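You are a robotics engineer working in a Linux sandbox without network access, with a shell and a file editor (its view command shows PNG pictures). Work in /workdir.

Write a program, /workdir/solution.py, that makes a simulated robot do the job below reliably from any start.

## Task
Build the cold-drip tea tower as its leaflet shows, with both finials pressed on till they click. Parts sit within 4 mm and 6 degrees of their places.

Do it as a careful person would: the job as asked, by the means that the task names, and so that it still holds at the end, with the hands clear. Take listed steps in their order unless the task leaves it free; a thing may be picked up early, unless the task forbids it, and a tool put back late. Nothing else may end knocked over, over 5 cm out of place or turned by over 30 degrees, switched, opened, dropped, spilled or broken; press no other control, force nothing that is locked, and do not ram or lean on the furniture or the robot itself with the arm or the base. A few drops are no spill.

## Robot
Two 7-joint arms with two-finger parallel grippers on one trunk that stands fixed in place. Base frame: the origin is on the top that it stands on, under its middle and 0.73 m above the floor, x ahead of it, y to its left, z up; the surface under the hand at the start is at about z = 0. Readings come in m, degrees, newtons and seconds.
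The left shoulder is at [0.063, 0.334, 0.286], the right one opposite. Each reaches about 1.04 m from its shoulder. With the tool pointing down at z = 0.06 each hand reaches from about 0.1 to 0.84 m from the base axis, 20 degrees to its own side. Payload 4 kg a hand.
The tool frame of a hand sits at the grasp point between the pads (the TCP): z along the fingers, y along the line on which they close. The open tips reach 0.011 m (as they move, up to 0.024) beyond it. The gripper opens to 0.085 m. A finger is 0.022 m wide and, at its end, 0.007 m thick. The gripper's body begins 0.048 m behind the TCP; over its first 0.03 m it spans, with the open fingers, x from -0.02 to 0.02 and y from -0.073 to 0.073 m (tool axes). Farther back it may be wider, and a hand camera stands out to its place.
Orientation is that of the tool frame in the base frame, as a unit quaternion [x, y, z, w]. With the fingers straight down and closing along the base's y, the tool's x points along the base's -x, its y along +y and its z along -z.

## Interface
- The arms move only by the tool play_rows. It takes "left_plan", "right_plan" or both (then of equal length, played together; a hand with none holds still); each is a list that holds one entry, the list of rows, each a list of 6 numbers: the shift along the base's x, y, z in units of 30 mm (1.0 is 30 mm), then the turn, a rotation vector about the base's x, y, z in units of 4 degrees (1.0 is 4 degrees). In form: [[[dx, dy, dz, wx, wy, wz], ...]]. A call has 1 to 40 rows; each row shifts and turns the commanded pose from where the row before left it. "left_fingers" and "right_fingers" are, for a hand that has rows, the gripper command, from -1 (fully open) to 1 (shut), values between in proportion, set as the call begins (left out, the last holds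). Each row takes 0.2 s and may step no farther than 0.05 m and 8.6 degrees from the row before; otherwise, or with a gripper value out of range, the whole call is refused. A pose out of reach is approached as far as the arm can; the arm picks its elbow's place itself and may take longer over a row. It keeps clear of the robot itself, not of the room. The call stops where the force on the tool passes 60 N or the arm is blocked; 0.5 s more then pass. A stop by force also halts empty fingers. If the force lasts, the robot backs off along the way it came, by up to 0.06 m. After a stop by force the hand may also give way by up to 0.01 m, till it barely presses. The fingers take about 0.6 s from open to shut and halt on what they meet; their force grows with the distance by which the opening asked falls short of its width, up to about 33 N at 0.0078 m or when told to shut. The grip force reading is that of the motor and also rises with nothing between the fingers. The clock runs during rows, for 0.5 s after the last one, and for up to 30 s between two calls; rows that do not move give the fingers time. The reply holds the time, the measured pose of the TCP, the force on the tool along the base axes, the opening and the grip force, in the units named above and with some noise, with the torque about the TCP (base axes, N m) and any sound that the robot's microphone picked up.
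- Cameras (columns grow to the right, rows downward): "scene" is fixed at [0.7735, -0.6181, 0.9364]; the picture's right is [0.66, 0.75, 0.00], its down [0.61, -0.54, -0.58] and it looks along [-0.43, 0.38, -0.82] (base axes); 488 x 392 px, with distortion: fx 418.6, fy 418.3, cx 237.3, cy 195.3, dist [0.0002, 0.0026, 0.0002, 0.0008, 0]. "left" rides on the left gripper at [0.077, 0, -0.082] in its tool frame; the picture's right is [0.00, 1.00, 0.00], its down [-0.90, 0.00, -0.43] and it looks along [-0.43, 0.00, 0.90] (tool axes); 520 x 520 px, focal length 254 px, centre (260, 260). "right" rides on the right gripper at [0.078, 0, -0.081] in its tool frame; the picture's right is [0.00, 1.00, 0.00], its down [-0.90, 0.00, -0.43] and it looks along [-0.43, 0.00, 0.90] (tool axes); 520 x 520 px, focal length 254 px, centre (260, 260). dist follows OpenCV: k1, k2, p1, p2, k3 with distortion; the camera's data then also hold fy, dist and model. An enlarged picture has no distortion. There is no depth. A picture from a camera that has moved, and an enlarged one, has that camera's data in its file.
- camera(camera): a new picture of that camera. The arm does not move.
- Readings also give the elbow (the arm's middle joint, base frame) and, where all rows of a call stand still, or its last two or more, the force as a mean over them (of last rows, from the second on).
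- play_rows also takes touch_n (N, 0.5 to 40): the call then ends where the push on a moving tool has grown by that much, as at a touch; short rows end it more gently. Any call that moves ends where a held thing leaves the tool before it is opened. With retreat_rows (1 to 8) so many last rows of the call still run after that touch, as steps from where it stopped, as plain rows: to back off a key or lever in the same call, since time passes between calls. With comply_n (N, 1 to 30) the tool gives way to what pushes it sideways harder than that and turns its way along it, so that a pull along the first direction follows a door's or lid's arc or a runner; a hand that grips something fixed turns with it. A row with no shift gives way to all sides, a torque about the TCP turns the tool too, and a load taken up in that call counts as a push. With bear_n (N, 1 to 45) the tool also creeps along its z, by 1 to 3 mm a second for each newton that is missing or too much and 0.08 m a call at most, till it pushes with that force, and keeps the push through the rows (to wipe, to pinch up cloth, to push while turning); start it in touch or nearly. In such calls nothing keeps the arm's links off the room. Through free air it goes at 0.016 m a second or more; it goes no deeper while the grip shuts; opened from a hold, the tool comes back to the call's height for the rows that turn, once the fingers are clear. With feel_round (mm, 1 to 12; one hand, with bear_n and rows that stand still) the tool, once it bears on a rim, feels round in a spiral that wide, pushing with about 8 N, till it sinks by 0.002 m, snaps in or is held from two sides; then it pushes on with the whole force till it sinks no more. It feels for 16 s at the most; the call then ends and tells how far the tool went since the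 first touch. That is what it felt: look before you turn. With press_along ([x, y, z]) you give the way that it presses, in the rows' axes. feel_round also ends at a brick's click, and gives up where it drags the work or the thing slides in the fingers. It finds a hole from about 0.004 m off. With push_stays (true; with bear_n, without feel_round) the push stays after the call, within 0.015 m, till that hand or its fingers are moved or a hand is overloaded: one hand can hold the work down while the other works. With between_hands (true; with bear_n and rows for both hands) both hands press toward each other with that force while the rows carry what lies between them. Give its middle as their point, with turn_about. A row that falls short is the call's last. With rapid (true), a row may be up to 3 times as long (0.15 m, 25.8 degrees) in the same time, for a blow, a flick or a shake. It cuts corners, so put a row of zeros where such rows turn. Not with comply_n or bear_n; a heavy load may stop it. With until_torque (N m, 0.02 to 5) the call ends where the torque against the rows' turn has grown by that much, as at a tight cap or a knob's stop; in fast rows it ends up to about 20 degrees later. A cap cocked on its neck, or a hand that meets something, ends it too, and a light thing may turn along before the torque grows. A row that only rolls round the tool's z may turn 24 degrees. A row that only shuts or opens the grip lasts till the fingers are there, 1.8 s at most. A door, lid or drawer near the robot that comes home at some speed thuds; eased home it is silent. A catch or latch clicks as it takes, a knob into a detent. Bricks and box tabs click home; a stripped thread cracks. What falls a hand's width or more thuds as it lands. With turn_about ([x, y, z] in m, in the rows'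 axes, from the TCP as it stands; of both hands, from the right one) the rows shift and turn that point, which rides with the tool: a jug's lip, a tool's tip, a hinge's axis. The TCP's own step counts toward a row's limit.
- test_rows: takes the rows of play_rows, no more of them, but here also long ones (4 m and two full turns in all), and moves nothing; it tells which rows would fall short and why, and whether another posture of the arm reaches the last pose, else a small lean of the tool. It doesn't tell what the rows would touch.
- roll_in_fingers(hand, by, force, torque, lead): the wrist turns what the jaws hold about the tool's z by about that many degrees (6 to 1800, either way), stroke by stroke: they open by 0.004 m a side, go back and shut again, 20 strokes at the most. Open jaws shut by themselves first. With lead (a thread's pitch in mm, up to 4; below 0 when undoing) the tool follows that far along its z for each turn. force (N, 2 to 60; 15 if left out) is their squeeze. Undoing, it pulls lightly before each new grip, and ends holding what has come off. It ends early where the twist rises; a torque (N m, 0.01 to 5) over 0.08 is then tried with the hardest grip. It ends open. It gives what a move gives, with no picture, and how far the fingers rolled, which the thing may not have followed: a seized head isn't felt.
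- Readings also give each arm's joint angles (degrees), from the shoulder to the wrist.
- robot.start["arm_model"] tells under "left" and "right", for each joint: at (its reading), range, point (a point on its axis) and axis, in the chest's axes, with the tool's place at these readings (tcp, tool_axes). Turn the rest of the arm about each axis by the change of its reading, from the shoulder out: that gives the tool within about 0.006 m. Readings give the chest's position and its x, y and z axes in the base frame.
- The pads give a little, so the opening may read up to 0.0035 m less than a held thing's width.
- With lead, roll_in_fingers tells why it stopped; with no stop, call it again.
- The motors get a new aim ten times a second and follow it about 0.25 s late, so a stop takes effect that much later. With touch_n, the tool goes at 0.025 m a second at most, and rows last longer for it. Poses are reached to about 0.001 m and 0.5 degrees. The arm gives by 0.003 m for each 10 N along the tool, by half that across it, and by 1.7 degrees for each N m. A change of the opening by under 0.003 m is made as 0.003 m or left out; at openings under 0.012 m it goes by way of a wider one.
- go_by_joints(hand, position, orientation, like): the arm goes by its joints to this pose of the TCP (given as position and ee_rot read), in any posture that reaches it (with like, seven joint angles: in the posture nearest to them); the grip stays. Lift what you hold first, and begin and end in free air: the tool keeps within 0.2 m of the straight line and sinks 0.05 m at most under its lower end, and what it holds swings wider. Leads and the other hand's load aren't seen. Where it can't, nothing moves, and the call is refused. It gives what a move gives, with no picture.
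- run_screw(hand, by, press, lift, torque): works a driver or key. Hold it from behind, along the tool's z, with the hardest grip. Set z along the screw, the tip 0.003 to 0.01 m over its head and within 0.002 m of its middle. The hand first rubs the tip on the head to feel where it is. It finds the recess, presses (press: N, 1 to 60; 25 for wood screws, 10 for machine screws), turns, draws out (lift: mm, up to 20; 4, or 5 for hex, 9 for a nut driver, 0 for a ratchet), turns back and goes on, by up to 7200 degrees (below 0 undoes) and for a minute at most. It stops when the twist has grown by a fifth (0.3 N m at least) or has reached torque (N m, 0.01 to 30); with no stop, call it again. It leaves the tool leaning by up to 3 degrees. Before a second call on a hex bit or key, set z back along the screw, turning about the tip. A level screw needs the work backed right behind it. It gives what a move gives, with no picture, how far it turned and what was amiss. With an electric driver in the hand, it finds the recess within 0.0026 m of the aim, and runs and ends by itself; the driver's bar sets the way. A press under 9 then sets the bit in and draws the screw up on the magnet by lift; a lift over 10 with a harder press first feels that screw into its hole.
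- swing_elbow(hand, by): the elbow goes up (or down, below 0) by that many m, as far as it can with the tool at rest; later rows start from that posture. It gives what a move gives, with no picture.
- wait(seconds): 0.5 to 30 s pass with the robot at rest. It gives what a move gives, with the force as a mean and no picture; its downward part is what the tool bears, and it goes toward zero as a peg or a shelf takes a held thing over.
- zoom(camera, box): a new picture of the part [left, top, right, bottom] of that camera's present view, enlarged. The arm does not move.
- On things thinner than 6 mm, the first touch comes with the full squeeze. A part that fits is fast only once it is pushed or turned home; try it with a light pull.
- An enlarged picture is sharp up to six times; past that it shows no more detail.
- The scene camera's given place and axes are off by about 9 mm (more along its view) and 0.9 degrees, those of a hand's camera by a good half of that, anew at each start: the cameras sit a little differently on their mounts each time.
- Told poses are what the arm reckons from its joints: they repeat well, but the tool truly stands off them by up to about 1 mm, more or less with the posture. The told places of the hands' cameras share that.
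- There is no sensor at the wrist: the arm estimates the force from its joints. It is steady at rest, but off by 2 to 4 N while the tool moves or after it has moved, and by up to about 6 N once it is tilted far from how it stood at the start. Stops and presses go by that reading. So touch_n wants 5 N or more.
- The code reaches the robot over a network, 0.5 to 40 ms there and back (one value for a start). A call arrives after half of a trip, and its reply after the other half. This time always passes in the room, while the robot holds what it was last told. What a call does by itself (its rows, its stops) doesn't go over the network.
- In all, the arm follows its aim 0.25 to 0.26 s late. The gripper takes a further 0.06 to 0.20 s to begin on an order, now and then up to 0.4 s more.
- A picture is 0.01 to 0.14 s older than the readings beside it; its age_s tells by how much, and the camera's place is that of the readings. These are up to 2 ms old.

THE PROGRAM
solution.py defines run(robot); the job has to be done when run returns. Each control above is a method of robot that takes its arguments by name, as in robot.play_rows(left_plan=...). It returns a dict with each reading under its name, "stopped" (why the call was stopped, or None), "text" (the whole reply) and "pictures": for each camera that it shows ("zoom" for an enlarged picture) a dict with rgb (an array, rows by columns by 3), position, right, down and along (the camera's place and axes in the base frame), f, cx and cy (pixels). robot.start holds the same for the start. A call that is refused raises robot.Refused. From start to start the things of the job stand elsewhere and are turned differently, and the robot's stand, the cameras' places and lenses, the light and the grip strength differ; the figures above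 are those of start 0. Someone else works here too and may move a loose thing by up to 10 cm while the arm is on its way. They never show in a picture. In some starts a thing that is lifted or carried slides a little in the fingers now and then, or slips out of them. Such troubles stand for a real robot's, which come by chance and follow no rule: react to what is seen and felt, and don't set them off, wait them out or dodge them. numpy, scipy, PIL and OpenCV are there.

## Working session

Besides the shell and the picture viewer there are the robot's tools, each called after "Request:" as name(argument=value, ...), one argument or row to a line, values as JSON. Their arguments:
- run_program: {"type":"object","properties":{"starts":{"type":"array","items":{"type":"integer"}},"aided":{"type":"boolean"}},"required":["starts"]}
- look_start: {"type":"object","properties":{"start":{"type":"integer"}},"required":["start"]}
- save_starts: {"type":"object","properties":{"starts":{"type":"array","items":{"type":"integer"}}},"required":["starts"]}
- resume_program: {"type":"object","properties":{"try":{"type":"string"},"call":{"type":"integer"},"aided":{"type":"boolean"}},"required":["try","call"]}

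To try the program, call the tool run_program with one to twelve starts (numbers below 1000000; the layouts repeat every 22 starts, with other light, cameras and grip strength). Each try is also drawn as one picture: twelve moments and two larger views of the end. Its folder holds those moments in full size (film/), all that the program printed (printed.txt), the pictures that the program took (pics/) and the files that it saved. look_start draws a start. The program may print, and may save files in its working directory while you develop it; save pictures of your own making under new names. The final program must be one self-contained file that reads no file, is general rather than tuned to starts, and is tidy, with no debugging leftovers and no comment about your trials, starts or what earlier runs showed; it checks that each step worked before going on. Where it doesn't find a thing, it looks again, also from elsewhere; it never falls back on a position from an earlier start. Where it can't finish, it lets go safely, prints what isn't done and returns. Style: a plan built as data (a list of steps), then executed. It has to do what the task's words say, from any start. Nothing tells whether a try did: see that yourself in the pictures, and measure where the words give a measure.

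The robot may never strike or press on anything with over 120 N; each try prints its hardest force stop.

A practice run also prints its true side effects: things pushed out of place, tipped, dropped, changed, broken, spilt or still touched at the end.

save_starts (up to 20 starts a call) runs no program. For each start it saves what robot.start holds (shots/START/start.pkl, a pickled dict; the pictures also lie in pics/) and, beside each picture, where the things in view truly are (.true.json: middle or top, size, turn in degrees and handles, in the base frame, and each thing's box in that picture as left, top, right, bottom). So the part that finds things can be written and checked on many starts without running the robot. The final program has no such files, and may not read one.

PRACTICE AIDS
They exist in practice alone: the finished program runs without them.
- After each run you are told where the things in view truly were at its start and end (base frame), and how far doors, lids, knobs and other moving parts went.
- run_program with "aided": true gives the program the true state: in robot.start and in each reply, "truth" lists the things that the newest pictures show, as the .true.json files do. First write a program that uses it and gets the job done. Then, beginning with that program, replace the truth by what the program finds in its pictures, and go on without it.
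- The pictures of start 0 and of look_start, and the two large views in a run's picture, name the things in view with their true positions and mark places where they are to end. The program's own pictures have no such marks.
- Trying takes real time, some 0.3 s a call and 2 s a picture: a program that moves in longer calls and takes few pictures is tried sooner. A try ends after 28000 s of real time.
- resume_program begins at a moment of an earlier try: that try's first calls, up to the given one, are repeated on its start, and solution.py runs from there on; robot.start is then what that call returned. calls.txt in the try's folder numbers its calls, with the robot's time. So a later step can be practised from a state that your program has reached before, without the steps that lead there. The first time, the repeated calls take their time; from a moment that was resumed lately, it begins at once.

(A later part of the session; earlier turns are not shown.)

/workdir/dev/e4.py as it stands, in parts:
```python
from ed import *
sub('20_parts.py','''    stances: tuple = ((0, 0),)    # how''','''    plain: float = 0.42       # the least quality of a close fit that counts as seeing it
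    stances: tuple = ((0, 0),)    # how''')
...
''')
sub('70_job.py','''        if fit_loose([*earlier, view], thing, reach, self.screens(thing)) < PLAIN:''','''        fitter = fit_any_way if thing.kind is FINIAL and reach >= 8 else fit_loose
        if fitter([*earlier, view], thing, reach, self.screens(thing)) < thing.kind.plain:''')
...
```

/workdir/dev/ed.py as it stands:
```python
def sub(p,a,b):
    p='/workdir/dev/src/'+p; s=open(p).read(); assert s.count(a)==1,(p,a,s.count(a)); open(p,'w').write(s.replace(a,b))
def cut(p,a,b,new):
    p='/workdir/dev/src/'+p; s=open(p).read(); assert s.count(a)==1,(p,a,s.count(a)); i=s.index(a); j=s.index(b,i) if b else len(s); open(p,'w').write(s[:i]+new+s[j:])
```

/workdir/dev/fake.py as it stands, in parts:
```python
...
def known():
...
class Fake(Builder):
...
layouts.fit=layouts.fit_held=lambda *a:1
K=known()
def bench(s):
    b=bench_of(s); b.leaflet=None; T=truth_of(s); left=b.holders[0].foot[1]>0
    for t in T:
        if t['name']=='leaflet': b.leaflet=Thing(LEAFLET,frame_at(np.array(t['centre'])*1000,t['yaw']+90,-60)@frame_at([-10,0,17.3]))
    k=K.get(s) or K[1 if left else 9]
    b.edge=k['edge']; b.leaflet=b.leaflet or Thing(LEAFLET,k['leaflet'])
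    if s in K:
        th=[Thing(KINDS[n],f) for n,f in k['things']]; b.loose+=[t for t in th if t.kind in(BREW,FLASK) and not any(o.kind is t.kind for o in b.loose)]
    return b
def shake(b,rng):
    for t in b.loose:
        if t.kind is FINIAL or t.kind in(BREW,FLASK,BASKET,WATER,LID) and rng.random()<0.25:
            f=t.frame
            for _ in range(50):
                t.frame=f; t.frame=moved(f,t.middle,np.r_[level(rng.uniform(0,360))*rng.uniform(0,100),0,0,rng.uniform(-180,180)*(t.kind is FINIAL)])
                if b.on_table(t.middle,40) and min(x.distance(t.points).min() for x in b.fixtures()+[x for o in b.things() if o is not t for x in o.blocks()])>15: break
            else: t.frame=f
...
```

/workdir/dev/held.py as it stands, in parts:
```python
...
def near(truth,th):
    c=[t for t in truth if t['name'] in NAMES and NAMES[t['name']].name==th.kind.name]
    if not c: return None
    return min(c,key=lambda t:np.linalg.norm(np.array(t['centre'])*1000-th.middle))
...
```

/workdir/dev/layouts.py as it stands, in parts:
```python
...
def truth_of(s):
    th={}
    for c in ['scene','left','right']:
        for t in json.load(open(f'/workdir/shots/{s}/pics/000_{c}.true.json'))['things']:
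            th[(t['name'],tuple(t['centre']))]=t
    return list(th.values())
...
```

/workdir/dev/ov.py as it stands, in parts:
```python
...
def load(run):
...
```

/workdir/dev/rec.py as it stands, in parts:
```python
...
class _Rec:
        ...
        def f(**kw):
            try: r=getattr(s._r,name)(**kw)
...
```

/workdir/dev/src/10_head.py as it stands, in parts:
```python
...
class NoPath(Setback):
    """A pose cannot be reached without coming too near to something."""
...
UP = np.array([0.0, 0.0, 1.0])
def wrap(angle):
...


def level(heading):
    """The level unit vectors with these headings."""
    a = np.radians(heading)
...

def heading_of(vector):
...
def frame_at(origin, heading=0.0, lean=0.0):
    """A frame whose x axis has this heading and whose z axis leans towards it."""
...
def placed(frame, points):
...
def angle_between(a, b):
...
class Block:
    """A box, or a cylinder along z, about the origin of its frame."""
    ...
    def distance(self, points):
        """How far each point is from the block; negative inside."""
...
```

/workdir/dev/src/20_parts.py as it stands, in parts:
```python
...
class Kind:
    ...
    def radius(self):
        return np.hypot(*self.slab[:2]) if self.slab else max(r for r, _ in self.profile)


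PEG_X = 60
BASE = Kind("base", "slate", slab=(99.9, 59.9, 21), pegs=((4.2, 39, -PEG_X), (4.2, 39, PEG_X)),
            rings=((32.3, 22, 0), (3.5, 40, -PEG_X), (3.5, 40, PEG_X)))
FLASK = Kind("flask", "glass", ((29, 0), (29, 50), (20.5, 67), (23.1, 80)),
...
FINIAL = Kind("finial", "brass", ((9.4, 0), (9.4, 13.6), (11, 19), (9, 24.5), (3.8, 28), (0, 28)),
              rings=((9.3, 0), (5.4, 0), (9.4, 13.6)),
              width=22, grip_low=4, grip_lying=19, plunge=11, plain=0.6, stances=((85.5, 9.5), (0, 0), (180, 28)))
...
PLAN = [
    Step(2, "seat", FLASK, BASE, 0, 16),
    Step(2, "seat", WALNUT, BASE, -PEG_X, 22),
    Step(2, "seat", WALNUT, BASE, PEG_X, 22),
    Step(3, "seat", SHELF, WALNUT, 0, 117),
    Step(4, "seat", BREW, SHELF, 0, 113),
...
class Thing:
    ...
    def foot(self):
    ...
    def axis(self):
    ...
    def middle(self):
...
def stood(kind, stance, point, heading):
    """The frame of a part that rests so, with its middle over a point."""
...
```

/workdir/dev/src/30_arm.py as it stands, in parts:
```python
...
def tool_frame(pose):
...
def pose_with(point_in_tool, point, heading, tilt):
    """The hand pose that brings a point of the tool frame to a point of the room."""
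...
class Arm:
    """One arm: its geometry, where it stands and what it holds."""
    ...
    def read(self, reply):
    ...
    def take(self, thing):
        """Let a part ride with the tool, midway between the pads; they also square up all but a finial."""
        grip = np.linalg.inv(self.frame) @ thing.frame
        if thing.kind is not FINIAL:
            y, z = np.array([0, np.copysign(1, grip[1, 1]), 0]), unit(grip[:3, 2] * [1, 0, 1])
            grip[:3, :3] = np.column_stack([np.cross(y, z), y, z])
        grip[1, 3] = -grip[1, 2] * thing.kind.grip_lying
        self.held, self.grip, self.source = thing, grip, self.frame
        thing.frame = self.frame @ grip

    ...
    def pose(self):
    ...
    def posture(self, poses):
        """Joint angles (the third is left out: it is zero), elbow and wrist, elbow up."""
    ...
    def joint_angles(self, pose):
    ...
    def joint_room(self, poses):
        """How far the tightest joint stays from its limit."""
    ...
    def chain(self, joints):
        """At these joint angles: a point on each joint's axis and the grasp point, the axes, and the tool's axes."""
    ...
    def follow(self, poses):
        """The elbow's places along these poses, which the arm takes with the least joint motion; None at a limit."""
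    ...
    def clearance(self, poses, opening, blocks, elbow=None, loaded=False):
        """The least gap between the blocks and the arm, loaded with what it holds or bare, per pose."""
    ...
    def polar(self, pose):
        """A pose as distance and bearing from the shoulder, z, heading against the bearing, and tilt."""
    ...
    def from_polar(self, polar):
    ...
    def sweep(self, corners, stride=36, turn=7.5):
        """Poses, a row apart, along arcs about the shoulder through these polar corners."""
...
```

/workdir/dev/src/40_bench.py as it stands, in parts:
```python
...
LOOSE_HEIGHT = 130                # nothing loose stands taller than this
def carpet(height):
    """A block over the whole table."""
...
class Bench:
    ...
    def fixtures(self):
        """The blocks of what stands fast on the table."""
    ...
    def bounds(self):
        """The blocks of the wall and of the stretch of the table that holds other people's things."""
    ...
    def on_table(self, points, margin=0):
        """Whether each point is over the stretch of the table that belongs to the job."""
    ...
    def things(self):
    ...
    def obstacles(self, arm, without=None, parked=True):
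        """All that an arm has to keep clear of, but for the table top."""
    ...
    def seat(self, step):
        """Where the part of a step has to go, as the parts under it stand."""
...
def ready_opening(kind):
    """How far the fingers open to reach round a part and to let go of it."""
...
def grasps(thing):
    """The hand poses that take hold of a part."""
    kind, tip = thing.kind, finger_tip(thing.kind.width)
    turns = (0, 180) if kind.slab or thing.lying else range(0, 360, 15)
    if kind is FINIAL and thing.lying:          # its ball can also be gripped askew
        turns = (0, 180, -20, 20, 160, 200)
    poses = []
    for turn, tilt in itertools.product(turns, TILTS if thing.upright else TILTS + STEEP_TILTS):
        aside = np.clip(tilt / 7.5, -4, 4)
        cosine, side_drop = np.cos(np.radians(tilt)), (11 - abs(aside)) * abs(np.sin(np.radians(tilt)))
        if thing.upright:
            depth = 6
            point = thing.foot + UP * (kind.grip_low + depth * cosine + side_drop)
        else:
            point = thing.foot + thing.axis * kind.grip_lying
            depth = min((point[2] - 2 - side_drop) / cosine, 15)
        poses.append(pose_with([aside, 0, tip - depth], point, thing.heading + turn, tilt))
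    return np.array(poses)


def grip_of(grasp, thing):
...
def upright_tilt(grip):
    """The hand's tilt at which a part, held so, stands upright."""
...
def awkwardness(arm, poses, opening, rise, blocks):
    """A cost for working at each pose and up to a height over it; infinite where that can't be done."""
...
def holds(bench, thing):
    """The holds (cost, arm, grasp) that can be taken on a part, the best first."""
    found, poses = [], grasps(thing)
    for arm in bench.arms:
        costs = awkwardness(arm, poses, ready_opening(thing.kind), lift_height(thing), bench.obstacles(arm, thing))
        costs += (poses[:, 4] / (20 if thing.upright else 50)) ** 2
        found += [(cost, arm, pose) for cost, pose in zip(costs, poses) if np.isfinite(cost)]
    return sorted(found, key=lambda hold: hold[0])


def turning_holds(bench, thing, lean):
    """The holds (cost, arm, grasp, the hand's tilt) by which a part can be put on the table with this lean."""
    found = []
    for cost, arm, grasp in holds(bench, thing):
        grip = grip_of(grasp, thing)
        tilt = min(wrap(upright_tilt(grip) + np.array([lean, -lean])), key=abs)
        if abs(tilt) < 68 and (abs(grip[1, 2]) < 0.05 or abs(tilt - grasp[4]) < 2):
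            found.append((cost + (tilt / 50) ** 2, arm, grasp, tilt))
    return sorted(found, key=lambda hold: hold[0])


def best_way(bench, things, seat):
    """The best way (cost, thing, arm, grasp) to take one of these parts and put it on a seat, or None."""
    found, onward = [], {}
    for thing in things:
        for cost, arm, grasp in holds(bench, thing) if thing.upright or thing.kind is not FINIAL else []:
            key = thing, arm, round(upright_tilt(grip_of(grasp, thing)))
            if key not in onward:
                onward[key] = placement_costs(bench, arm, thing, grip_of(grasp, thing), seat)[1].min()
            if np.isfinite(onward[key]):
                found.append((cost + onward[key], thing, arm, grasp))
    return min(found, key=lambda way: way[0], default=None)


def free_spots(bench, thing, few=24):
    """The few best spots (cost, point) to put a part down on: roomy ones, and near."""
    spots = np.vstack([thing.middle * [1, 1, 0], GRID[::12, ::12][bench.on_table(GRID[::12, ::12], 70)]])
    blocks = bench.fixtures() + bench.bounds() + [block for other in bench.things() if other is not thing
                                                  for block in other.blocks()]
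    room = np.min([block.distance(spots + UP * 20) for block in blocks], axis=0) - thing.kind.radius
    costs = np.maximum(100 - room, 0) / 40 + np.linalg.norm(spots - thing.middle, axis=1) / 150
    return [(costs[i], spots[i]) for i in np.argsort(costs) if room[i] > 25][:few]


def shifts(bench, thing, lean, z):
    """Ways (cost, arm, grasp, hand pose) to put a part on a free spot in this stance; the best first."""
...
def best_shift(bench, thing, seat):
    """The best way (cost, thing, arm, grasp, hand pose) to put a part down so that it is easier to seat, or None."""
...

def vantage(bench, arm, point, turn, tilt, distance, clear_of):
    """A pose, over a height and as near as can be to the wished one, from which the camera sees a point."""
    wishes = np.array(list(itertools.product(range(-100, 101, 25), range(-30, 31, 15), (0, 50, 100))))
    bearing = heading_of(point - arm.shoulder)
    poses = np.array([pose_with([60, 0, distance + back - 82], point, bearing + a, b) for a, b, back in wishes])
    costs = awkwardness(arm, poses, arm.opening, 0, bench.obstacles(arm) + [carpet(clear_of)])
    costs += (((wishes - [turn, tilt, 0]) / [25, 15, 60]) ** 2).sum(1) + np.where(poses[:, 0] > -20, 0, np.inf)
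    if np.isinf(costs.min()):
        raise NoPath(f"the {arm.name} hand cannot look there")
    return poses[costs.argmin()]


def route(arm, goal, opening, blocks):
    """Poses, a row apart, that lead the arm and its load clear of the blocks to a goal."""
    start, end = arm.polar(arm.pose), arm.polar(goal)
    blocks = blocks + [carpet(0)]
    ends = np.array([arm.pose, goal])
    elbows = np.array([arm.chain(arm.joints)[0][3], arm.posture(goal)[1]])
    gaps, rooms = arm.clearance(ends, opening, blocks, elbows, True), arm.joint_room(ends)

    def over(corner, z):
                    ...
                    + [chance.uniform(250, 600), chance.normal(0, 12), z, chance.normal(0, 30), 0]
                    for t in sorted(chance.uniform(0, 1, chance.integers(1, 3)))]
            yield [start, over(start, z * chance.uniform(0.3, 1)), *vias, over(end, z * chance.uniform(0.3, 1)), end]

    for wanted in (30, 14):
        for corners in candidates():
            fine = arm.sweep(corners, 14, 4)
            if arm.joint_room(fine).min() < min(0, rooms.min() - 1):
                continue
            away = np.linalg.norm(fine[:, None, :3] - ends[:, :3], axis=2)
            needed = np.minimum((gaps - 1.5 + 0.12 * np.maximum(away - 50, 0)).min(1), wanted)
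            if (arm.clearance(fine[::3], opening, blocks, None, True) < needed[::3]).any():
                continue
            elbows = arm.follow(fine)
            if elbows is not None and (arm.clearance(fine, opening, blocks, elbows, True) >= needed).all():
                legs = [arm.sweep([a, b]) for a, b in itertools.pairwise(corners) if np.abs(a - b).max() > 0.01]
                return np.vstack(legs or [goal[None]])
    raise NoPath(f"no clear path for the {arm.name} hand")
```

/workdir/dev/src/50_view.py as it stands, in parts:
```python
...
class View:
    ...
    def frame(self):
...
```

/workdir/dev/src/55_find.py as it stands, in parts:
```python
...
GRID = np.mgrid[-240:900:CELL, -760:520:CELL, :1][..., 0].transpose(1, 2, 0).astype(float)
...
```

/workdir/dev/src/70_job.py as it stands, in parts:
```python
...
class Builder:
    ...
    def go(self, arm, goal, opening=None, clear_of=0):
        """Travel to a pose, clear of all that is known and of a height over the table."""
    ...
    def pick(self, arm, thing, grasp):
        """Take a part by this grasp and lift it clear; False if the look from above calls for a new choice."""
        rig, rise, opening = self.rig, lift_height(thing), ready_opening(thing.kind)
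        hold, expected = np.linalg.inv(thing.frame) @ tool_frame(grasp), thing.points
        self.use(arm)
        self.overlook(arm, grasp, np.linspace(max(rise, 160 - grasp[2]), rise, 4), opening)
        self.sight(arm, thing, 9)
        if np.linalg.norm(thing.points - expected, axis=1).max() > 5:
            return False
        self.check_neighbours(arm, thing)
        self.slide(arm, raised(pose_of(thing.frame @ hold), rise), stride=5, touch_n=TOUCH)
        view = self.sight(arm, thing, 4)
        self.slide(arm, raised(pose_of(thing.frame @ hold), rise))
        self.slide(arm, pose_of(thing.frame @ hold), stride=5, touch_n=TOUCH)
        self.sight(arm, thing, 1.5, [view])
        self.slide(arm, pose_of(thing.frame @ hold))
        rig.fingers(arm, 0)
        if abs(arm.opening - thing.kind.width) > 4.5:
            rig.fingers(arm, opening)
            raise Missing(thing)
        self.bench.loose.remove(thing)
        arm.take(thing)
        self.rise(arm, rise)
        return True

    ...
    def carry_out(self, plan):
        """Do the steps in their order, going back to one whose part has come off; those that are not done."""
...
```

```bash
cd /workdir/dev; cat > t26.py <<'EOF'
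from fake import *
def upto(s):
    b=bench(s%22)
    if s>=22: shake(b,np.random.default_rng(s))
    for st in PLAN[:9]:
        c=[t for t in b.loose if t.kind is st.kind]
        if c: b.loose.remove(c[0])
        b.built[st]=Thing(st.kind,b.seat(st))
    return b
if __name__=='__main__':
  print([ (m) for m in pickle.load(open('/workdir/shots/0/start.pkl','rb'))['arm_model']['left']['range']])
  for s in map(int,sys.argv[1:]):
    b=upto(s); print('==',s,'base',b.base.foot.round(),round(b.base.heading),'edge',b.edge[:2,3].round(),round(heading_of(b.edge[:3,0])),[(t.kind.name[:3],t.foot[:2].round()) for t in b.loose if t.kind is not FINIAL])
    for t in [t for t in b.loose if t.kind is FINIAL]:
        print(' finial',t.middle.round(),round(t.heading),'holds',[(round(c,1),a.name[0],round(wrap(g[3]-t.heading)),g[4]) for c,a,g in holds(b,t)][:8])
        print('   right',[(round(c,1),a.name[0],g[4],round(tt)) for c,a,g,tt in turning_holds(b,t,0)][:6],'spots',[(round(c,1),tuple(p[:2].astype(int).tolist())) for c,p in free_spots(b,t)][:6])
        print('   shifts',[[(round(c,1),a.name[0],p[[0,1,3]].astype(int).tolist()) for c,a,g,p in shifts(b,t,*st)[:12:3]] for st in FINIAL.stances[:2]], best_shift(b,t,b.seat(PLAN[9])) is not None)
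EOF
python t26.py 16 24 26 21 | sed 's/np.float64//g'
```

```text
[[-175.0, 175.0], [-126.0, 126.0], [-175.0, 175.0], [2.0, 145.0], [-175.0, 175.0], [-117.0, 117.0], [-175.0, 175.0]]
== 16 base [ 265. -288.    0.] -141 edge [280. 280.] -45 [('wat', array([ 149., -204.])), ('lid', array([398., -34.])), ('dri', array([ 574., -225.]))]
 finial [212. -30.  11.] -256 holds [((2.0), 'l', -180, (15.0)), ((2.0), 'l', -160, (15.0)), ((2.0), 'r', -20, (15.0)), ((2.0), 'l', 160, (15.0)), ((2.0), 'r', 0, (15.0)), ((2.1), 'l', -180, (22.0)), ((2.1), 'l', -160, (22.0)), ((2.1), 'r', -20, (22.0))]
   right [((3.3), 'r', (38.0), -47), ((3.4), 'r', (30.0), -55), ((3.7), 'r', (22.0), -63)] spots [((0.1), (212, -29)), ((0.2), (192, -40)), ((0.2), (240, -40)), ((0.3), (192, 8)), ((0.3), (240, 8)), ((0.4), (240, -88))]
   shifts [[((4.1), 'l', [212, -26, 300]), ((4.1), 'l', [212, -27, 270]), ((4.1), 'l', [210, -27, 330]), ((4.1), 'r', [214, -22, 60])], [((7.6), 'r', [301, 96, 150]), ((7.6), 'r', [301, 144, 150]), ((7.7), 'r', [303, 104, 180]), ((7.7), 'r', [207, 104, 180])]] True
 finial [ 57. -63.  11.] -145 holds []
   right [] spots [((1.0), (48, -136)), ((1.1), (-48, -184)), ((1.1), (-96, -136)), ((1.1), (96, -88)), ((1.2), (0, -184)), ((1.3), (144, 104))]
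   shifts [[], []] False
== 24 base [320. 110.   0.] -180 edge [  0. 388.] 0 [('wat', array([279., -18.])), ('lid', array([304., 253.])), ('dri', array([544., 235.]))]
 finial [96.  6. 11.] 61 holds []
   right [] spots [((0.7), (144, -88)), ((0.8), (144, -40)), ((0.9), (144, 8)), ((0.9), (96, -136)), ((1.0), (96, 152)), ((1.0), (144, -136))]
   shifts [[], []] False
 finial [392. 346.  11.] -68 holds [((2.1), 'r', 160, (-15.0)), ((2.1), 'l', 20, (15.0)), ((2.1), 'l', 20, (22.0)), ((2.2), 'l', 0, (15.0)), ((2.2), 'l', 0, (22.0)), ((2.3), 'l', 0, (30.0)), ((2.3), 'r', -180, (-15.0)), ((2.3), 'l', -20, (22.0))]
   right [((3.3), 'l', (38.0), -47), ((3.5), 'l', (30.0), -55), ((3.7), 'r', (38.0), -47), ((3.8), 'l', (22.0), -63), ((3.8), 'r', (-30.0), 55), ((3.9), 'r', (-42.0), 43)] spots [((0.4), (392, 345)), ((1.1), (432, 296)), ((1.5), (432, 248)), ((1.6), (384, 296)), ((2.2), (384, 248)), ((2.2), (192, 248))]
   shifts [[((4.5), 'r', [390, 338, 60]), ((4.6), 'l', [397, 340, 330]), ((4.6), 'r', [386, 340, 30]), ((4.6), 'l', [398, 349, 30])], [((6.4), 'r', [399, 332, 300]), ((7.4), 'r', [391, 282, 300]), ((7.8), 'r', [370, 288, 210]), ((8.1), 'r', [416, 248, 0])]] True
== 26 base [ 301. -134.    0.] -116 edge [276. 267.] -46 [('wat', array([  80., -119.])), ('lid', array([403.,  38.])), ('dri', array([ 533., -133.]))]
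 finial [503. -75.  11.] -79 holds [((2.2), 'r', -160, (15.0)), ((2.3), 'r', -160, (22.0)), ((2.4), 'r', -160, (30.0)), ((2.7), 'r', -160, (38.0)), ((3.3), 'r', 20, (-30.0)), ((3.5), 'l', -160, (38.0)), ((3.8), 'r', -180, (22.0)), ((3.9), 'r', 20, (-42.0))]
   right [] spots [((2.0), (480, -88)), ((2.2), (432, -40)), ((2.3), (192, 56)), ((2.3), (288, 104)), ((2.3), (432, -88)), ((2.4), (576, -424))]
   shifts [[((6.4), 'r', [428, -39, 30]), ((6.5), 'r', [479, -91, 120]), ((6.5), 'r', [430, -42, 90]), ((6.5), 'r', [285, 102, 60])], []] True
 finial [223. 194.  11.] -33 holds [((2.2), 'r', 160, (0.0)), ((2.2), 'r', 20, (15.0)), ((2.3), 'r', 20, (22.0)), ((2.3), 'r', -180, (0.0)), ((2.3), 'l', 0, (30.0)), ((2.3), 'l', -20, (30.0)), ((2.3), 'l', 0, (22.0)), ((2.3), 'r', 0, (22.0))]
   right [((3.3), 'l', (38.0), -47), ((3.4), 'r', (38.0), -47), ((3.5), 'l', (30.0), -55), ((3.6), 'r', (30.0), -55), ((3.9), 'l', (22.0), -63), ((3.9), 'r', (22.0), -63)] spots [((0.1), (223, 193)), ((0.1), (240, 200)), ((0.2), (192, 200)), ((0.3), (240, 152)), ((0.4), (192, 152)), ((0.5), (288, 152))]
   shifts [[((4.3), 'r', [222, 188, 60]), ((4.4), 'r', [225, 201, 90]), ((4.4), 'r', [220, 189, 30]), ((4.4), 'r', [241, 207, 90])], [((6.5), 'r', [239, 193, 180]), ((6.6), 'r', [255, 199, 180]), ((6.9), 'r', [255, 151, 180]), ((6.9), 'r', [254, 191, 150])]] True
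== 21 base [302. 250.   0.] -95 edge [  0. 376.] 0 [('wat', array([166., 155.])), ('lid', array([376., -24.])), ('dri', array([543., 220.]))]
 finial [429. 267.  11.] -106 holds [((2.0), 'r', 160, (-15.0)), ((2.0), 'r', -180, (-15.0)), ((2.1), 'r', 160, (0.0)), ((2.1), 'r', -180, (0.0)), ((2.1), 'l', 160, (15.0)), ((2.1), 'l', 160, (22.0)), ((2.1), 'r', -160, (-15.0)), ((2.1), 'r', -160, (0.0))]
   right [((3.4), 'l', (38.0), -47), ((3.5), 'l', (30.0), -55), ((3.8), 'l', (22.0), -63), ((4.7), 'r', (-30.0), 55), ((5.2), 'l', (-30.0), 55), ((5.4), 'r', (30.0), -55)] spots [((1.3), (429, 267)), ((1.3), (432, 296)), ((1.4), (432, 200)), ((1.5), (432, 248)), ((1.6), (432, 152)), ((1.6), (432, 104))]
   shifts [[((5.4), 'r', [429, 288, 60]), ((5.4), 'r', [426, 259, 60]), ((5.5), 'l', [427, 264, 30]), ((5.5), 'r', [430, 259, 90])], [((8.5), 'l', [493, 63, 210]), ((8.9), 'l', [494, 64, 210]), ((9.1), 'l', [431, 136, 90]), ((9.2), 'l', [431, 184, 90])]] True
 finial [-48. 277.  11.] 72 holds [((3.5), 'l', -180, (38.0)), ((5.4), 'l', 160, (30.0))]
   right [] spots [((0.5), (-48, 200)), ((0.9), (-48, 152)), ((1.0), (-48, 248)), ((1.2), (0, 152)), ((1.3), (0, 200)), ((1.3), (-48, 277))]
   shifts [[((7.9), 'l', [-2, 198, 210]), ((8.3), 'l', [192, 5, 270]), ((8.4), 'l', [-49, 245, 240]), ((8.6), 'l', [242, 8, 0])], []] True
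```

```bash
cd /workdir/dev; python - <<'EOF'
import cv2,numpy as np
ims=[cv2.resize(cv2.imread(f'/workdir/shots/{s}/pics/000_scene.png'),None,fx=1.7,fy=1.7,interpolation=cv2.INTER_CUBIC) for s in (16,21)]
cv2.imwrite('a.png',np.hstack(ims)); print(ims[0].shape)
EOF
python - <<'EOF'
from layouts import *
for s in range(22):
    print(s,[(tuple(np.round(np.array(t['centre'][:2])*1000).astype(int).tolist()),int(wrap(t['yaw']+180))) for t in truth_of(s) if t['name']=='tower finial'])
EOF
```

```text
(666, 830, 3)
0 [((445, -158), -130), ((505, -121), -155)]
1 [((379, -20), -145), ((177, 126), 128)]
2 [((100, 88), -15), ((411, 313), 49)]
3 [((350, -165), 154), ((227, -54), -88)]
4 [((510, -52), -120), ((166, 169), -96)]
5 [((170, 247), -154), ((310, 266), 98)]
6 [((355, 305), 83), ((184, 268), 168)]
7 [((152, 109), -134)]
8 [((266, 175), -41), ((271, 234), -109)]
9 [((508, -126), 157), ((219, 112), 5)]
10 [((320, 117), 49), ((494, -21), -163)]
11 [((418, -38), -142), ((236, -72), 94)]
12 [((226, 27), -158), ((118, -158), 112)]
13 [((152, 323), 16), ((388, 319), -83)]
14 [((161, 31), 1), ((411, -92), -121)]
15 [((261, 45), -85), ((339, 70), -111)]
16 [((212, -30), 104), ((57, -63), -145)]
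17 [((107, 102), 60), ((31, 138), -13)]
18 [((409, -89), -71), ((92, 137), -41)]
19 [((107, 9), 113), ((304, -173), -163)]
20 [((358, 233), -95), ((243, 279), -4)]
21 [((429, 267), -106), ((-48, 277), 72)]
```

View /workdir/dev/a.png

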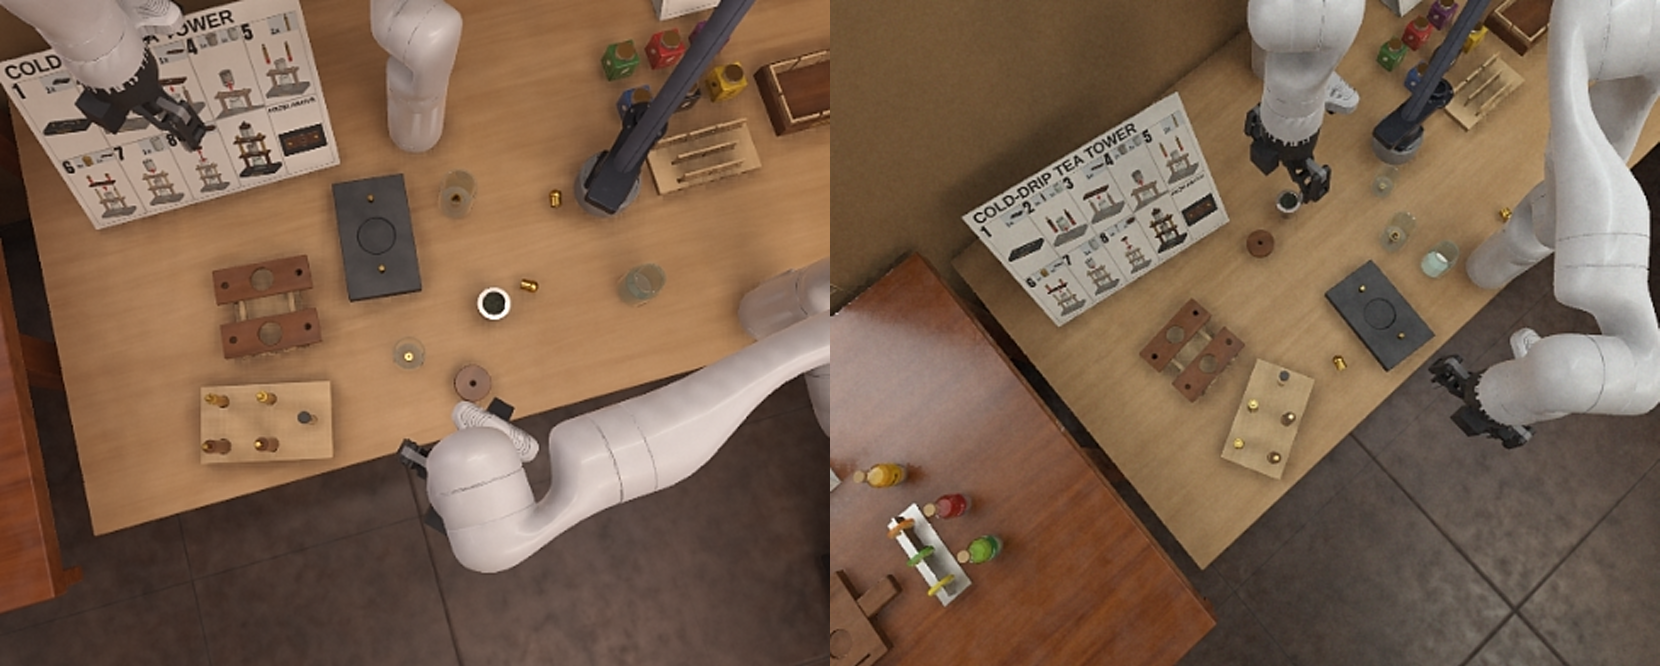

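```bash
cd /workdir/dev; cat > t27.py <<'EOF'
from fake import *
r0=layouts.route
def spy(arm,goal,opening,blocks):
    try: return r0(arm,goal,opening,blocks)
    except NoPath:
        ends=np.array([arm.pose,goal]); el=np.array([arm.chain(arm.joints)[0][3],arm.posture(goal)[1]])
        print(' from',arm.name,arm.pose.round(),arm.polar(arm.pose).round(),'to',goal.round(),arm.polar(goal).round(),'held',bool(arm.held))
        print('   joints',arm.joints.round(),'goal',arm.joint_angles(goal).round(),'gaps',arm.clearance(ends,opening,blocks,el,True).round(1),'room',arm.joint_room(ends).round(1),[f.name for f in traceback.extract_stack()][-4:-1])
        raise
layouts.route=spy; layouts.ATTEMPTS=3
for s in map(int,sys.argv[1:]):
    b=bench(s%22); 
    if s>=22: shake(b,np.random.default_rng(s))
    plan=[st for st in PLAN if any(t.kind is st.kind for t in b.loose)]
    F=Fake(b); left=F.carry_out(plan); print(s,len(left),F.notes)
EOF
(python t27.py 21 6 > o1.txt & python t27.py 12 5 19 > o2.txt; wait; cat o1.txt o2.txt)
```

```text
 from left [307. 310. 306.   0.   0.] [248.  -5. 306.   5.   0.] to [-49. 274. 160. 252.  38.] [ 122. -153.  160.   45.   38.] held False
   joints [ -7.  -7. -10. 113.  -1.  74.  -2.] goal [125.  20.   0. 132. -12.  65.  -9.] gaps [36.1 13.7] room [27.5  8.8] ['pick', 'overlook', 'go']
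panel 6: seat the finial (second): no clear path for the left hand
 from left [221. 674. 430.  65.   0.] [380.  65. 430.   0.   0.] to [-50. 278. 160. 232.  30.] [ 122. -154.  160.   26.   30.] held False
   joints [-44.   9.  27.  74.  -4.  97.   5.] goal [140.  14.   0. 134.  -7.  62.  -7.] gaps [60.  19.7] room [17.   7.1] ['pick', 'overlook', 'go']
panel 6: seat the finial (second): no clear path for the left hand
panel 6: seat the finial (second): the finial cannot be reached
21 5 ['fin:l37>-47']
 from right [190. 247.  68.  30.  15.] [591.  77.  68. -47.  15.] to [ 181.  241.   78. -150.   38.] [584.  78.  78. 132.  38.] held False
   joints [ 62.  62. -26.  55.  13.  76. -51.] goal [ 95.  45.   0. 100.  67.  37.  58.] gaps [27.   9.1] room [38.1 25.3] ['pick', 'overlook', 'go']
panel 6: seat the finial (second): no clear path for the right hand
 from right [ 429. -238.  430.   14.    0.] [380.  14. 430.   0.   0.] to [ 183.  243.   78. -150.   30.] [586.  78.  78. 132.  30.] held False
   joints [  4.  10. -12.  73.   2.  97.  -2.] goal [91. 44.  0. 96. 50. 35. 78.] gaps [56.7  6.3] room [17.  23.1] ['pick', 'overlook', 'go']
panel 6: seat the finial (second): no clear path for the right hand
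 from right [243. 288.  79. -70.  22.] [ 644.   73.   79. -143.   22.] to [351. 287.  84. 150. -64.] [682.  65.  84.  85. -64.] held True
   joints [  77.   49.   18.   82.  -45.   43. -104.] goal [ 42.  84.   0.  25. -59.  96. 116.] gaps [13.3 29.8] room [24.8 13.4] ['put_down', 'put_down', 'go']
panel 6: seat the finial (second): no clear path for the right hand
6 5 ['fin:l38>-47', 'fin:r15>14', 'fin:r0>0', 'fin:r21>-63']
 from left [ 138. -177.   79.  130.   22.] [ 513.  -81.   79. -149.   22.] to [-113. -136.   84.    0.  -64.] [ 497. -110.   84.  110.  -64.] held True
   joints [ 55.  49. -54. 110.  81.  53.  75.] goal [ 134.   72.    0.   56.   41.  102. -145.] gaps [33.9 51.5] room [ 9.1 11.6] ['put_down', 'put_down', 'go']
panel 6: seat the finial (second): no clear path for the left hand
12 0 ['fin:r22>-63', 'fin:l14>14', 'fin:l22>-63']
 from right [232. 286.  78. 230.  38.] [639.  74.  78. 156.  38.] to [302. 288.  88. 150. -48.] [664.  69.  88.  81. -48.] held True
   joints [ 60.  53. -40. 100. 101.  47.  68.] goal [ 49.  68.   0.  50. -47.  79. 118.] gaps [21.6 23.5] room [ 8.2 32. ] ['put_down', 'put_down', 'go']
panel 6: seat the finial (second): no clear path for the right hand
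5 0 ['fin:r0>0', 'fin:l38>-47', 'fin:r14>14', 'fin:r38>-47']
 from left [ 310. -180.   79.  -50.   22.] [568. -64.  79.  14.  22.] to [ 465. -463.   84.  330.  -64.] [891. -63.  84.  33. -64.] held True
   joints [ 68.  66.  21.  43. -21.  95.  -3.] goal [  76.   76.    0.   46.   86.   40. -109.] gaps [49.6 24. ] room [20.5 24.1] ['put_down', 'put_down', 'go']
panel 6: seat the finial (first): no clear path for the left hand
19 0 ['fin:l0>0', 'fin:l21>-63', 'fin:l38>37', 'fin:r22>-63']
```

```bash
cd /workdir/dev; cat > t28.py <<'EOF'
from fake import *
import copy
r0=layouts.route; C=[]
def spy(arm,goal,opening,blocks):
    try: return r0(arm,goal,opening,blocks)
    except NoPath:
        C.append(dict(name=arm.name,frame=arm.frame,joints=arm.joints,held=arm.held and arm.held.kind.name,grip=arm.grip,goal=goal,opening=opening,blocks=[(b.frame,b.half,b.round) for b in blocks],s=s))
        raise
layouts.route=spy; layouts.ATTEMPTS=3
for s in map(int,sys.argv[2:]):
    b=bench(s%22); 
    if s>=22: shake(b,np.random.default_rng(s))
    plan=[st for st in PLAN if any(t.kind is st.kind for t in b.loose)]
    F=Fake(b); left=F.carry_out(plan)
pickle.dump(C,open(sys.argv[1],'wb'))
EOF
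(python t28.py np1.pkl 21 6 > o1.txt & python t28.py np2.pkl 12 5 19 > o2.txt; wait)
cat > t29.py <<'EOF'
from fake import *
from collections import Counter
def cases():
    for c in [c for f in sorted(glob.glob('np?.pkl')) for c in pickle.load(open(f,'rb'))]:
        arm=Arm(c['name'],pickle.load(open('/workdir/shots/%d/start.pkl'%(c['s']%22),'rb'))); arm.frame=arm.aim=c['frame']; arm.joints=c['joints']; arm.grip=c['grip']
        arm.held=c['held'] and Thing(KINDS[c['held']],arm.frame@arm.grip)
        yield c['s'],arm,c['goal'],c['opening'],[Block(*b) for b in c['blocks']]
if __name__=='__main__':
  import inspect
  src=open('src/40_bench.py').read(); src=src[src.index('def route('):]
  n=itertools.count(); 
  while '    continue' in src: src=src.replace('    continue','    N[%d]+=1; continue'%next(n),1)
  src=src.replace("            if elbows is not None and","            N['none' if elbows is None else 'hit']+=1\n            if elbows is not None and")
  exec(src)
  for s,arm,goal,o,bl in cases():
    N=Counter()
    try: route(arm,goal,o,bl)
    except NoPath: pass
    print(s,N)
EOF
python t29.py
```

```text
21 Counter({1: 524, 0: 294})
21 Counter({1: 542, 0: 276})
6 Counter({1: 418, 0: 408})
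6 Counter({1: 600, 0: 218})
6 Counter({1: 400, 'hit': 218, 0: 200})
12 Counter({1: 644, 0: 174})
5 Counter({1: 492, 0: 326})
19 Counter({1: 642, 0: 126, 'hit': 50})
```

```bash
cd /workdir/dev; cat > e5.py <<'EOF'
from ed import *
cut('40_bench.py','def route(',None,'''def grown_ways(start, end, clear, chance):
    """Chains of polar corners from start to end, found by growing two trees of clear legs towards each other."""
    scale = np.array([1, 8, 1, 2, 4])
    low = [200, min(start[1], end[1]) - 25, LOOSE_HEIGHT, -170, -50]
    high = [750, max(start[1], end[1]) + 25, 520, 170, 30]

    def nearest(tree, corner):
        return min(tree, key=lambda branch: np.linalg.norm((branch[-1] - corner) * scale))

    def pruned(corners):
        """The corners without those that can be cut."""
        far = next(i for i in range(len(corners) - 1, 0, -1) if i == 1 or clear([corners[0], corners[i]]))
        return corners[:1] + (pruned(corners[far:]) if far < len(corners) - 1 else corners[-1:])

    trees = [[start]], [[end]]
    for side in (0, 1) * 250:
        aim = chance.uniform(low, high)
        branch = nearest(trees[side], aim)
        step = (aim - branch[-1]) * (chance.uniform(size=5) < 0.7)
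        corner = branch[-1] + step * min(chance.uniform(60, 300) / (np.linalg.norm(step * scale) + 1), 1)
        if clear([branch[-1], corner]):
            trees[side].append(branch + [corner])
            other = nearest(trees[1 - side], corner)
            if clear([corner, other[-1]]):
                yield pruned((branch + [corner] + other[::-1])[::1 - 2 * side])


def route(arm, goal, opening, blocks):
    """Poses, a row apart, that lead the arm and its load clear of the blocks to a goal.

    Between its ends the way keeps above all that may stand loose on the table.
    """
    start, end, ends = arm.polar(arm.pose), arm.polar(goal), np.array([arm.pose, goal])
    blocks, cruise = blocks + [carpet(0)], LOOSE_HEIGHT + 40 + (arm.held.kind.grip_low if arm.held else 0)
    end_elbows = np.array([arm.chain(arm.joints)[0][3], arm.posture(goal)[1]])
    gaps, least_room = arm.clearance(ends, opening, blocks, end_elbows, True), min(0, arm.joint_room(ends).min() - 1)

    def over(corner, z):
        """The corner, raised towards z as far as the arm can follow."""
        for height in np.arange(max(z, corner[2]), corner[2], -20):
            if arm.joint_room(arm.from_polar([*corner[:2], height, *corner[3:]])) > 0:
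                return np.array([*corner[:2], height, *corner[3:]])
        return corner

    def clear(corners, drifting=False):
        """Whether the arm passes these corners with the wanted gap, its elbow up or drifting as it truly will."""
        poses = arm.sweep(corners, 14, 4) if drifting else arm.sweep(corners, 30, 9)
        away = poses[:, None, :3] - ends[:, :3]
        skims = (poses[:, 2] < cruise - 1) & (np.linalg.norm(away[..., :2], axis=2).min(1) > 70)
        if skims.any() or arm.joint_room(poses).min() < least_room:
            return False
        elbows = arm.follow(poses) if drifting else arm.posture(poses)[1]
        needed = np.minimum((gaps - 1.5 + 0.12 * np.maximum(np.linalg.norm(away, axis=2) - 50, 0)).min(1), wanted)
        return elbows is not None and (arm.clearance(poses, opening, blocks, elbows, True) >= needed).all()

    plain = [[start, end]] + [[start, over(start, z), over(end, z), end] for z in range(int(cruise), 520, 40)]
    for seed, wanted in enumerate((30, 14, 10)):
        grown = itertools.islice(grown_ways(start, end, clear, np.random.default_rng(seed)), 12)
        for corners in itertools.chain(plain, grown):
            if clear(corners) and clear(corners, True):
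                legs = [arm.sweep([a, b]) for a, b in itertools.pairwise(corners) if np.abs(a - b).max() > 0.01]
                return np.vstack(legs or [goal[None]])
    raise NoPath(f"no clear path for the {arm.name} hand")
''')
EOF
python e5.py; cat > t30.py <<'EOF'
from t29 import *
for s,arm,goal,o,bl in cases():
    t0=time.time()
    try: P=route(arm,goal,o,bl); print(s,len(P),'%.1fs'%(time.time()-t0),arm.polar(arm.pose).round(),[arm.polar(p).round().astype(int).tolist() for p in P[3::6]])
    except NoPath: print(s,'none','%.1fs'%(time.time()-t0))
EOF
python t30.py
```

```text
21 24 0.2s [248.  -5. 306.   5.   0.] [[233, -25, 298, 2, 1], [204, -64, 280, -3, 3], [175, -104, 263, -8, 6], [138, -139, 193, 27, 27]]
21 42 0.2s [380.  65. 430.   0.   0.] [[360, 49, 413, -1, 1], [320, 18, 378, -3, 2], [280, -13, 344, -5, 3], [240, -45, 310, -7, 4], [200, -76, 275, -9, 6], [160, -107, 241, -11, 7], [133, -141, 183, 16, 23]]
6 38 1.0s [591.  77.  68. -47.  15.] [[574, 75, 132, -23, 14], [539, 72, 260, 25, 13], [505, 68, 388, 73, 12], [510, 69, 375, 106, 18], [521, 72, 307, 132, 24], [521, 77, 111, 132, 24]]
6 37 0.8s [380.  14. 430.   0.   0.] [[400, 21, 414, 15, 0], [439, 36, 381, 44, 0], [479, 51, 348, 74, -1], [512, 64, 321, 98, -1], [590, 68, 223, 123, -5], [519, 78, 78, 132, 17]]
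6 40 0.2s [ 644.   73.   79. -143.   22.] [[648, 73, 88, -122, 17], [657, 73, 106, -79, 6], [665, 73, 124, -36, -4], [674, 73, 142, 7, -15], [682, 73, 161, 50, -25], [682, 74, 115, 77, -49], [682, 65, 84, 85, -64]]
12 47 3.5s [ 513.  -81.   79. -149.   22.] [[499, -81, 108, -127, 19], [470, -81, 166, -84, 12], [442, -81, 224, -41, 6], [381, -84, 283, -4, -1], [241, -93, 370, 44, -11], [277, -115, 363, 81, -35], [364, -120, 272, 99, -51], [478, -112, 111, 109, -62]]
5 21 2.0s [639.  74.  78. 156.  38.] [[639, 72, 173, 156, 31], [646, 70, 174, 136, 8], [656, 69, 127, 106, -22]]
19 none 1.9s
```

```bash
cd /workdir/dev; cat > e6.py <<'EOF'
from ed import *
sub('20_parts.py','''        return np.hypot(*self.slab[:2]) if self.slab else max(r for r, _ in self.profile)
''','''        return np.hypot(*self.slab[:2]) if self.slab else max(r for r, _ in self.profile)

    def between_pads(self, cosine):
        """The z that comes midway between the pads, by the cosine between their line and the lying part's axis."""
        return np.interp(abs(cosine), (0, 1), (self.grip_lying, self.height / 2))
''')
sub('30_arm.py','-grip[1, 2] * thing.kind.grip_lying','-grip[1, 2] * thing.kind.between_pads(grip[1, 2])')
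sub('40_bench.py','''    if kind is FINIAL and thing.lying:          # its ball can also be gripped askew
        turns = (0, 180, -20, 20, 160, 200)
''','''    if kind is FINIAL and thing.lying:          # it can also be gripped askew, or by its ends
        turns += (-20, 20, 160, 200, 90, 270)
''')
sub('40_bench.py','''            point = thing.foot + thing.axis * kind.grip_lying
''','''            point = thing.foot + thing.axis * kind.between_pads(thing.axis @ level(thing.heading + turn + 90))
''')
sub('40_bench.py','''        costs += (poses[:, 4] / (20 if thing.upright else 50)) ** 2
''','''        costs += (poses[:, 4] / (20 if thing.upright else 50)) ** 2 + np.abs(level(poses[:, 3] + 90) @ thing.axis)
''')
cut('40_bench.py','def turning_holds(','def best_way','''def turning_holds(bench, thing, lean):
    """The holds (cost, arm, grasp, the hand's tilt) by which a part can be put on the table with this lean."""
    found = []
    for cost, arm, grasp in holds(bench, thing):
        grip, as_it_is = grip_of(grasp, thing), abs(angle_between(thing.axis, UP) - lean) < 10
        tilt = grasp[4] if as_it_is else min(wrap(upright_tilt(grip) + np.array([lean, -lean])), key=abs)
        if abs(tilt) < 68 and (as_it_is or abs(grip[1, 2]) < 0.05):
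            found.append((cost + (tilt / 40) ** 2, arm, grasp, tilt))
    return sorted(found, key=lambda hold: hold[0])


''')
cut('40_bench.py','def free_spots(','def vantage','''def free_spots(bench, thing, few):
    """The few best spots (cost, point) to put a part down on: roomy ones, and near."""
    spots = np.vstack([thing.middle * [1, 1, 0], GRID[::12, ::12][bench.on_table(GRID[::12, ::12], 70)]])
    blocks = bench.fixtures() + bench.bounds() + [block for other in bench.things() if other is not thing
                                                  for block in other.blocks()]
    room = np.min([block.distance(spots + UP * 20) for block in blocks], axis=0) - thing.kind.radius
    costs = np.maximum(100 - room, 0) / 40 + np.linalg.norm(spots - thing.middle, axis=1) / 150
    return [(costs[i], spots[i]) for i in np.argsort(costs) if room[i] > 25][:few]


def shifts(bench, thing, stance, few):
    """Ways (cost, arm, grasp, hand pose) to put a part on one of a few spots in a stance; the best first."""
    found, spots, middle = {}, free_spots(bench, thing, few), UP * thing.kind.height / 2
    height = placed(frame_at(UP * stance[1], 0, stance[0]), middle)[2]
    places = list(itertools.product(range(len(spots)), range(0, 360, 30)))
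    for cost, arm, grasp, tilt in turning_holds(bench, thing, stance[0])[:5] if spots else []:
        held_at, turned = placed(grip_of(grasp, thing), middle), grasp[3] - thing.heading if stance[0] else 0
        poses = np.array([pose_with(held_at, spots[i][1] + UP * height, turn + turned, tilt) for i, turn in places])
        costs = cost + awkwardness(arm, poses, ready_opening(thing.kind), 60, bench.obstacles(arm, thing))
        for (i, turn), total, pose in zip(places, costs, poses):
            outcome = i, turn if stance[0] else 0
            if total + spots[i][0] < found.get(outcome, [np.inf])[0]:
                found[outcome] = total + spots[i][0], arm, grasp, pose
    return sorted(found.values(), key=lambda way: way[0])


def best_shift(bench, thing, seat, last=False):
    """The best way (cost, thing, arm, grasp, hand pose) to put a part down so that it can be seated, or None.

    A part is stood up; if that is hard where it lies, it is first laid down another way, unless this is the last go.
    """
    start = thing.frame

    def followed_up(ways):
        for cost, arm, grasp, pose in ways:
            thing.frame = tool_frame(pose) @ np.linalg.inv(tool_frame(grasp)) @ start
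            onward = best_way(bench, [thing], seat) or thing.lying and best_shift(bench, thing, seat, True)
            thing.frame = start
            if onward:
                yield cost + onward[0], thing, arm, grasp, pose

    found = []
    for stance in sorted(thing.kind.stances):
        lays = 0 < stance[0] < 180 and not (last or thing.upright or any(way[0] < 15 for way in found))
        if stance == (0, 0) or lays:
            ways = shifts(bench, thing, stance, 2 if last else 30)
            found += itertools.islice(followed_up(ways[:80]), 1 if last else 5)
    return min(found, key=lambda way: way[0], default=None)


''')
sub('70_job.py','''        if abs(arm.opening - thing.kind.width) > 4.5:''','''        if not -4.5 < arm.opening - thing.kind.width < 7:''')
EOF
python e6.py; python - <<'EOF'
s=open('fake.py').read()
s=s.replace("    k=K.get(s) or","    if s==7: b.loose.append(Thing(FINIAL,stood(FINIAL,FINIAL.stances[0],np.array([420,-60,0.]),30)))\n    k=K.get(s) or")
s=s.replace("K=known()","K=known(); layouts.ATTEMPTS=4")
open('fake.py','w').write(s)
EOF
export OMP_NUM_THREADS=1 OPENBLAS_NUM_THREADS=1; (timeout 570 python fake.py 16 24 26 $(seq 0 2 20) > o1.txt 2>&1 &  timeout 570 python fake.py $(seq 1 2 21) > o2.txt 2>&1; wait; cat o1.txt o2.txt | uniq | cut -c1-200)
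```

```text
16 ok ['fin:r38>-47', 'fin:l14>15', 'fin:l-42>43'] 305s 15s
24 ok ['fin:r-42>43', 'fin:l29>30', 'fin:r-49>35'] 337s 17s
26 ok ['fin:r38>-47', 'fin:r14>15', 'fin:r38>-47'] 290s 16s
0 ok ['fin:l21>-63', 'fin:r15>15', 'fin:l37>-47'] 315s 16s
2 ok ['fin:l38>-47', 'fin:r22>22', 'fin:r-49>35'] 316s 15s
panel 6: seat the finial (first): no clear path for the left hand
4 ok ['fin:l38>-47', 'fin:r0>0', 'fin:r37>-47'] 286s 20s
6 ok ['fin:l38>-47', 'fin:r15>15', 'fin:r38>-47'] 325s 14s
8 ok ['fin:l37>-47', 'fin:r15>15', 'fin:r-42>43'] 333s 16s
10 ok ['fin:r29>-55', 'fin:l14>15', 'fin:r-42>43'] 310s 14s
12 ok ['fin:r14>15', 'fin:r38>-47', 'fin:l14>15', 'fin:l-42>43'] 322s 22s
14 ok ['fin:r38>-47', 'fin:r14>15', 'fin:r38>-47'] 285s 12s
16 ok ['fin:r38>-47', 'fin:l14>15', 'fin:l-42>43'] 305s 12s
18 ok ['fin:r38>-47', 'fin:l22>-63'] 294s 10s
20 ok ['fin:r38>-47', 'fin:r0>0', 'fin:r-42>43'] 303s 13s
panel 6: seat the finial (second): no clear path for the left hand
1 ok ['fin:l-41>43', 'fin:r0>0', 'fin:l22>22', 'fin:r-42>43'] 352s 31s
3 ok ['fin:l38>-47', 'fin:l38>-47'] 314s 12s
5 ok ['fin:r0>0', 'fin:r38>-47', 'fin:r14>15', 'fin:r-49>35'] 312s 24s
panel 6: seat the finial (second): the finial cannot be reached
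7 LEFT 5 ['fin:r15>15', 'fin:r-42>43'] 208s 8s
9 ok ['fin:r37>-47', 'fin:r38>-47'] 293s 10s
panel 6: seat the finial (second): no clear path for the left hand
11 ok ['fin:r38>-47', 'fin:l22>-63'] 303s 14s
13 ok ['fin:r-14>-15', 'fin:r-41>43', 'fin:r29>30', 'fin:r-41>43'] 330s 17s
15 ok ['fin:l29>-55', 'fin:l38>-47'] 301s 14s
17 ok ['fin:r38>-47', 'fin:r29>-55'] 289s 9s
19 ok ['fin:r22>22', 'fin:r37>-47', 'fin:l0>0', 'fin:l37>-47'] 373s 33s
21 ok ['fin:l37>-47', 'fin:l38>38', 'fin:l37>-47'] 332s 13s
```

```bash
cd /workdir/dev; python t26.py 7 2>&1 | sed 's/np.float64//g' | head -3 | cut -c1-400; (python t27.py 4 11 > o1.txt & python t27.py 1 > o2.txt; wait; cat o1.txt o2.txt); python - <<'EOF'
from layouts import *
print([(t['name'],t['centre'][:2]) for t in truth_of(7)])
EOF
```

```text
[[-175.0, 175.0], [-126.0, 126.0], [-175.0, 175.0], [2.0, 145.0], [-175.0, 175.0], [-117.0, 117.0], [-175.0, 175.0]]
== 7 base [ 426. -153.    0.] 39 edge [280. 280.] -45 [('wat', array([291.,  -1.])), ('lid', array([ 258., -243.])), ('dri', array([ 548., -260.]))]
 finial [152. 109.  11.] -134 holds [((2.0), 'r', -180, (15.0)), ((2.1), 'r', -180, (22.0)), ((2.2), 'r', -180, (0.0)), ((2.2), 'r', -180, (30.0)), ((2.3), 'r', -160, (15.0)), ((2.4), 'r', 160, (15.0)), ((2.4), 'r', -160, (22.0)), ((2.4), 'r', -160, (0.0))]
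 from left [165. 156.  78. 264.  38.] [203. -59.  78. -37.  38.] to [-112. -136.   88.    0.  -47.] [ 496. -110.   88.  110.  -47.] held True
   joints [ 77.  38.   1. 121.  14.  58.   8.] goal [ 131.   60.    0.   68.   34.   87. -143.] gaps [29.3 12.8] room [20.2 16.7] ['put_down', 'put_down', 'go']
panel 6: seat the finial (first): no clear path for the left hand
4 0 ['fin:l38>-47', 'fin:r0>0', 'fin:r37>-47']
 from left [419. 454. 430.  19.   0.] [380.  19. 430.   0.   0.] to [405. -48. 132.  38. -50.] [512. -48. 132.  86. -50.] held False
   joints [-19.   9.   0.  74.  -0.  97.   0.] goal [  73.   51.    0.   84.   48.   75. -137.] gaps [60.  13.4] room [17.  23.1] ['pick', 'overlook', 'go']
panel 6: seat the finial (second): no clear path for the left hand
11 0 ['fin:r38>-47', 'fin:l22>-63']
 from left [221. 674. 430.  65.   0.] [380.  65. 430.   0.   0.] to [326. 313.  72. -60. -66.] [267.  -4.  72. -56. -66.] held False
   joints [-65.   9.   0.  74.  -0.  97.   0.] goal [ -61.   60.    0.  139.  -68.   57. -160.] gaps [60. 37.] room [17.   0.1] ['pick', 'overlook', 'go']
panel 6: seat the finial (second): no clear path for the left hand
1 0 ['fin:l-41>43', 'fin:r0>0', 'fin:l22>22', 'fin:r-42>43']
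[('tower base', [0.426, -0.153]), ('drip flask', [0.177, -0.195]), ('walnut column', [0.659, -0.352]), ('brass column', [0.602, -0.394]), ('tower shelf', [0.503, -0.423]), ('walnut column', [0.614, -0.292]), ('brass column', [0.558, -0.333]), ('tower shelf', [0.456, -0.5]), ('short brew glass', [0.249, 0.097]), ('leaf basket', [0.222, -0.065]), ('tall water glass', [0.291, -0.001]), ('tank lid', [0.258, -0.243]), ('drip needle', [0.548, -0.26]), ('tower finial', [0.152, 0.109]), ('leaflet', [0.295, -0.594]), ('shelf rest', [0.479, -0.462])]
```

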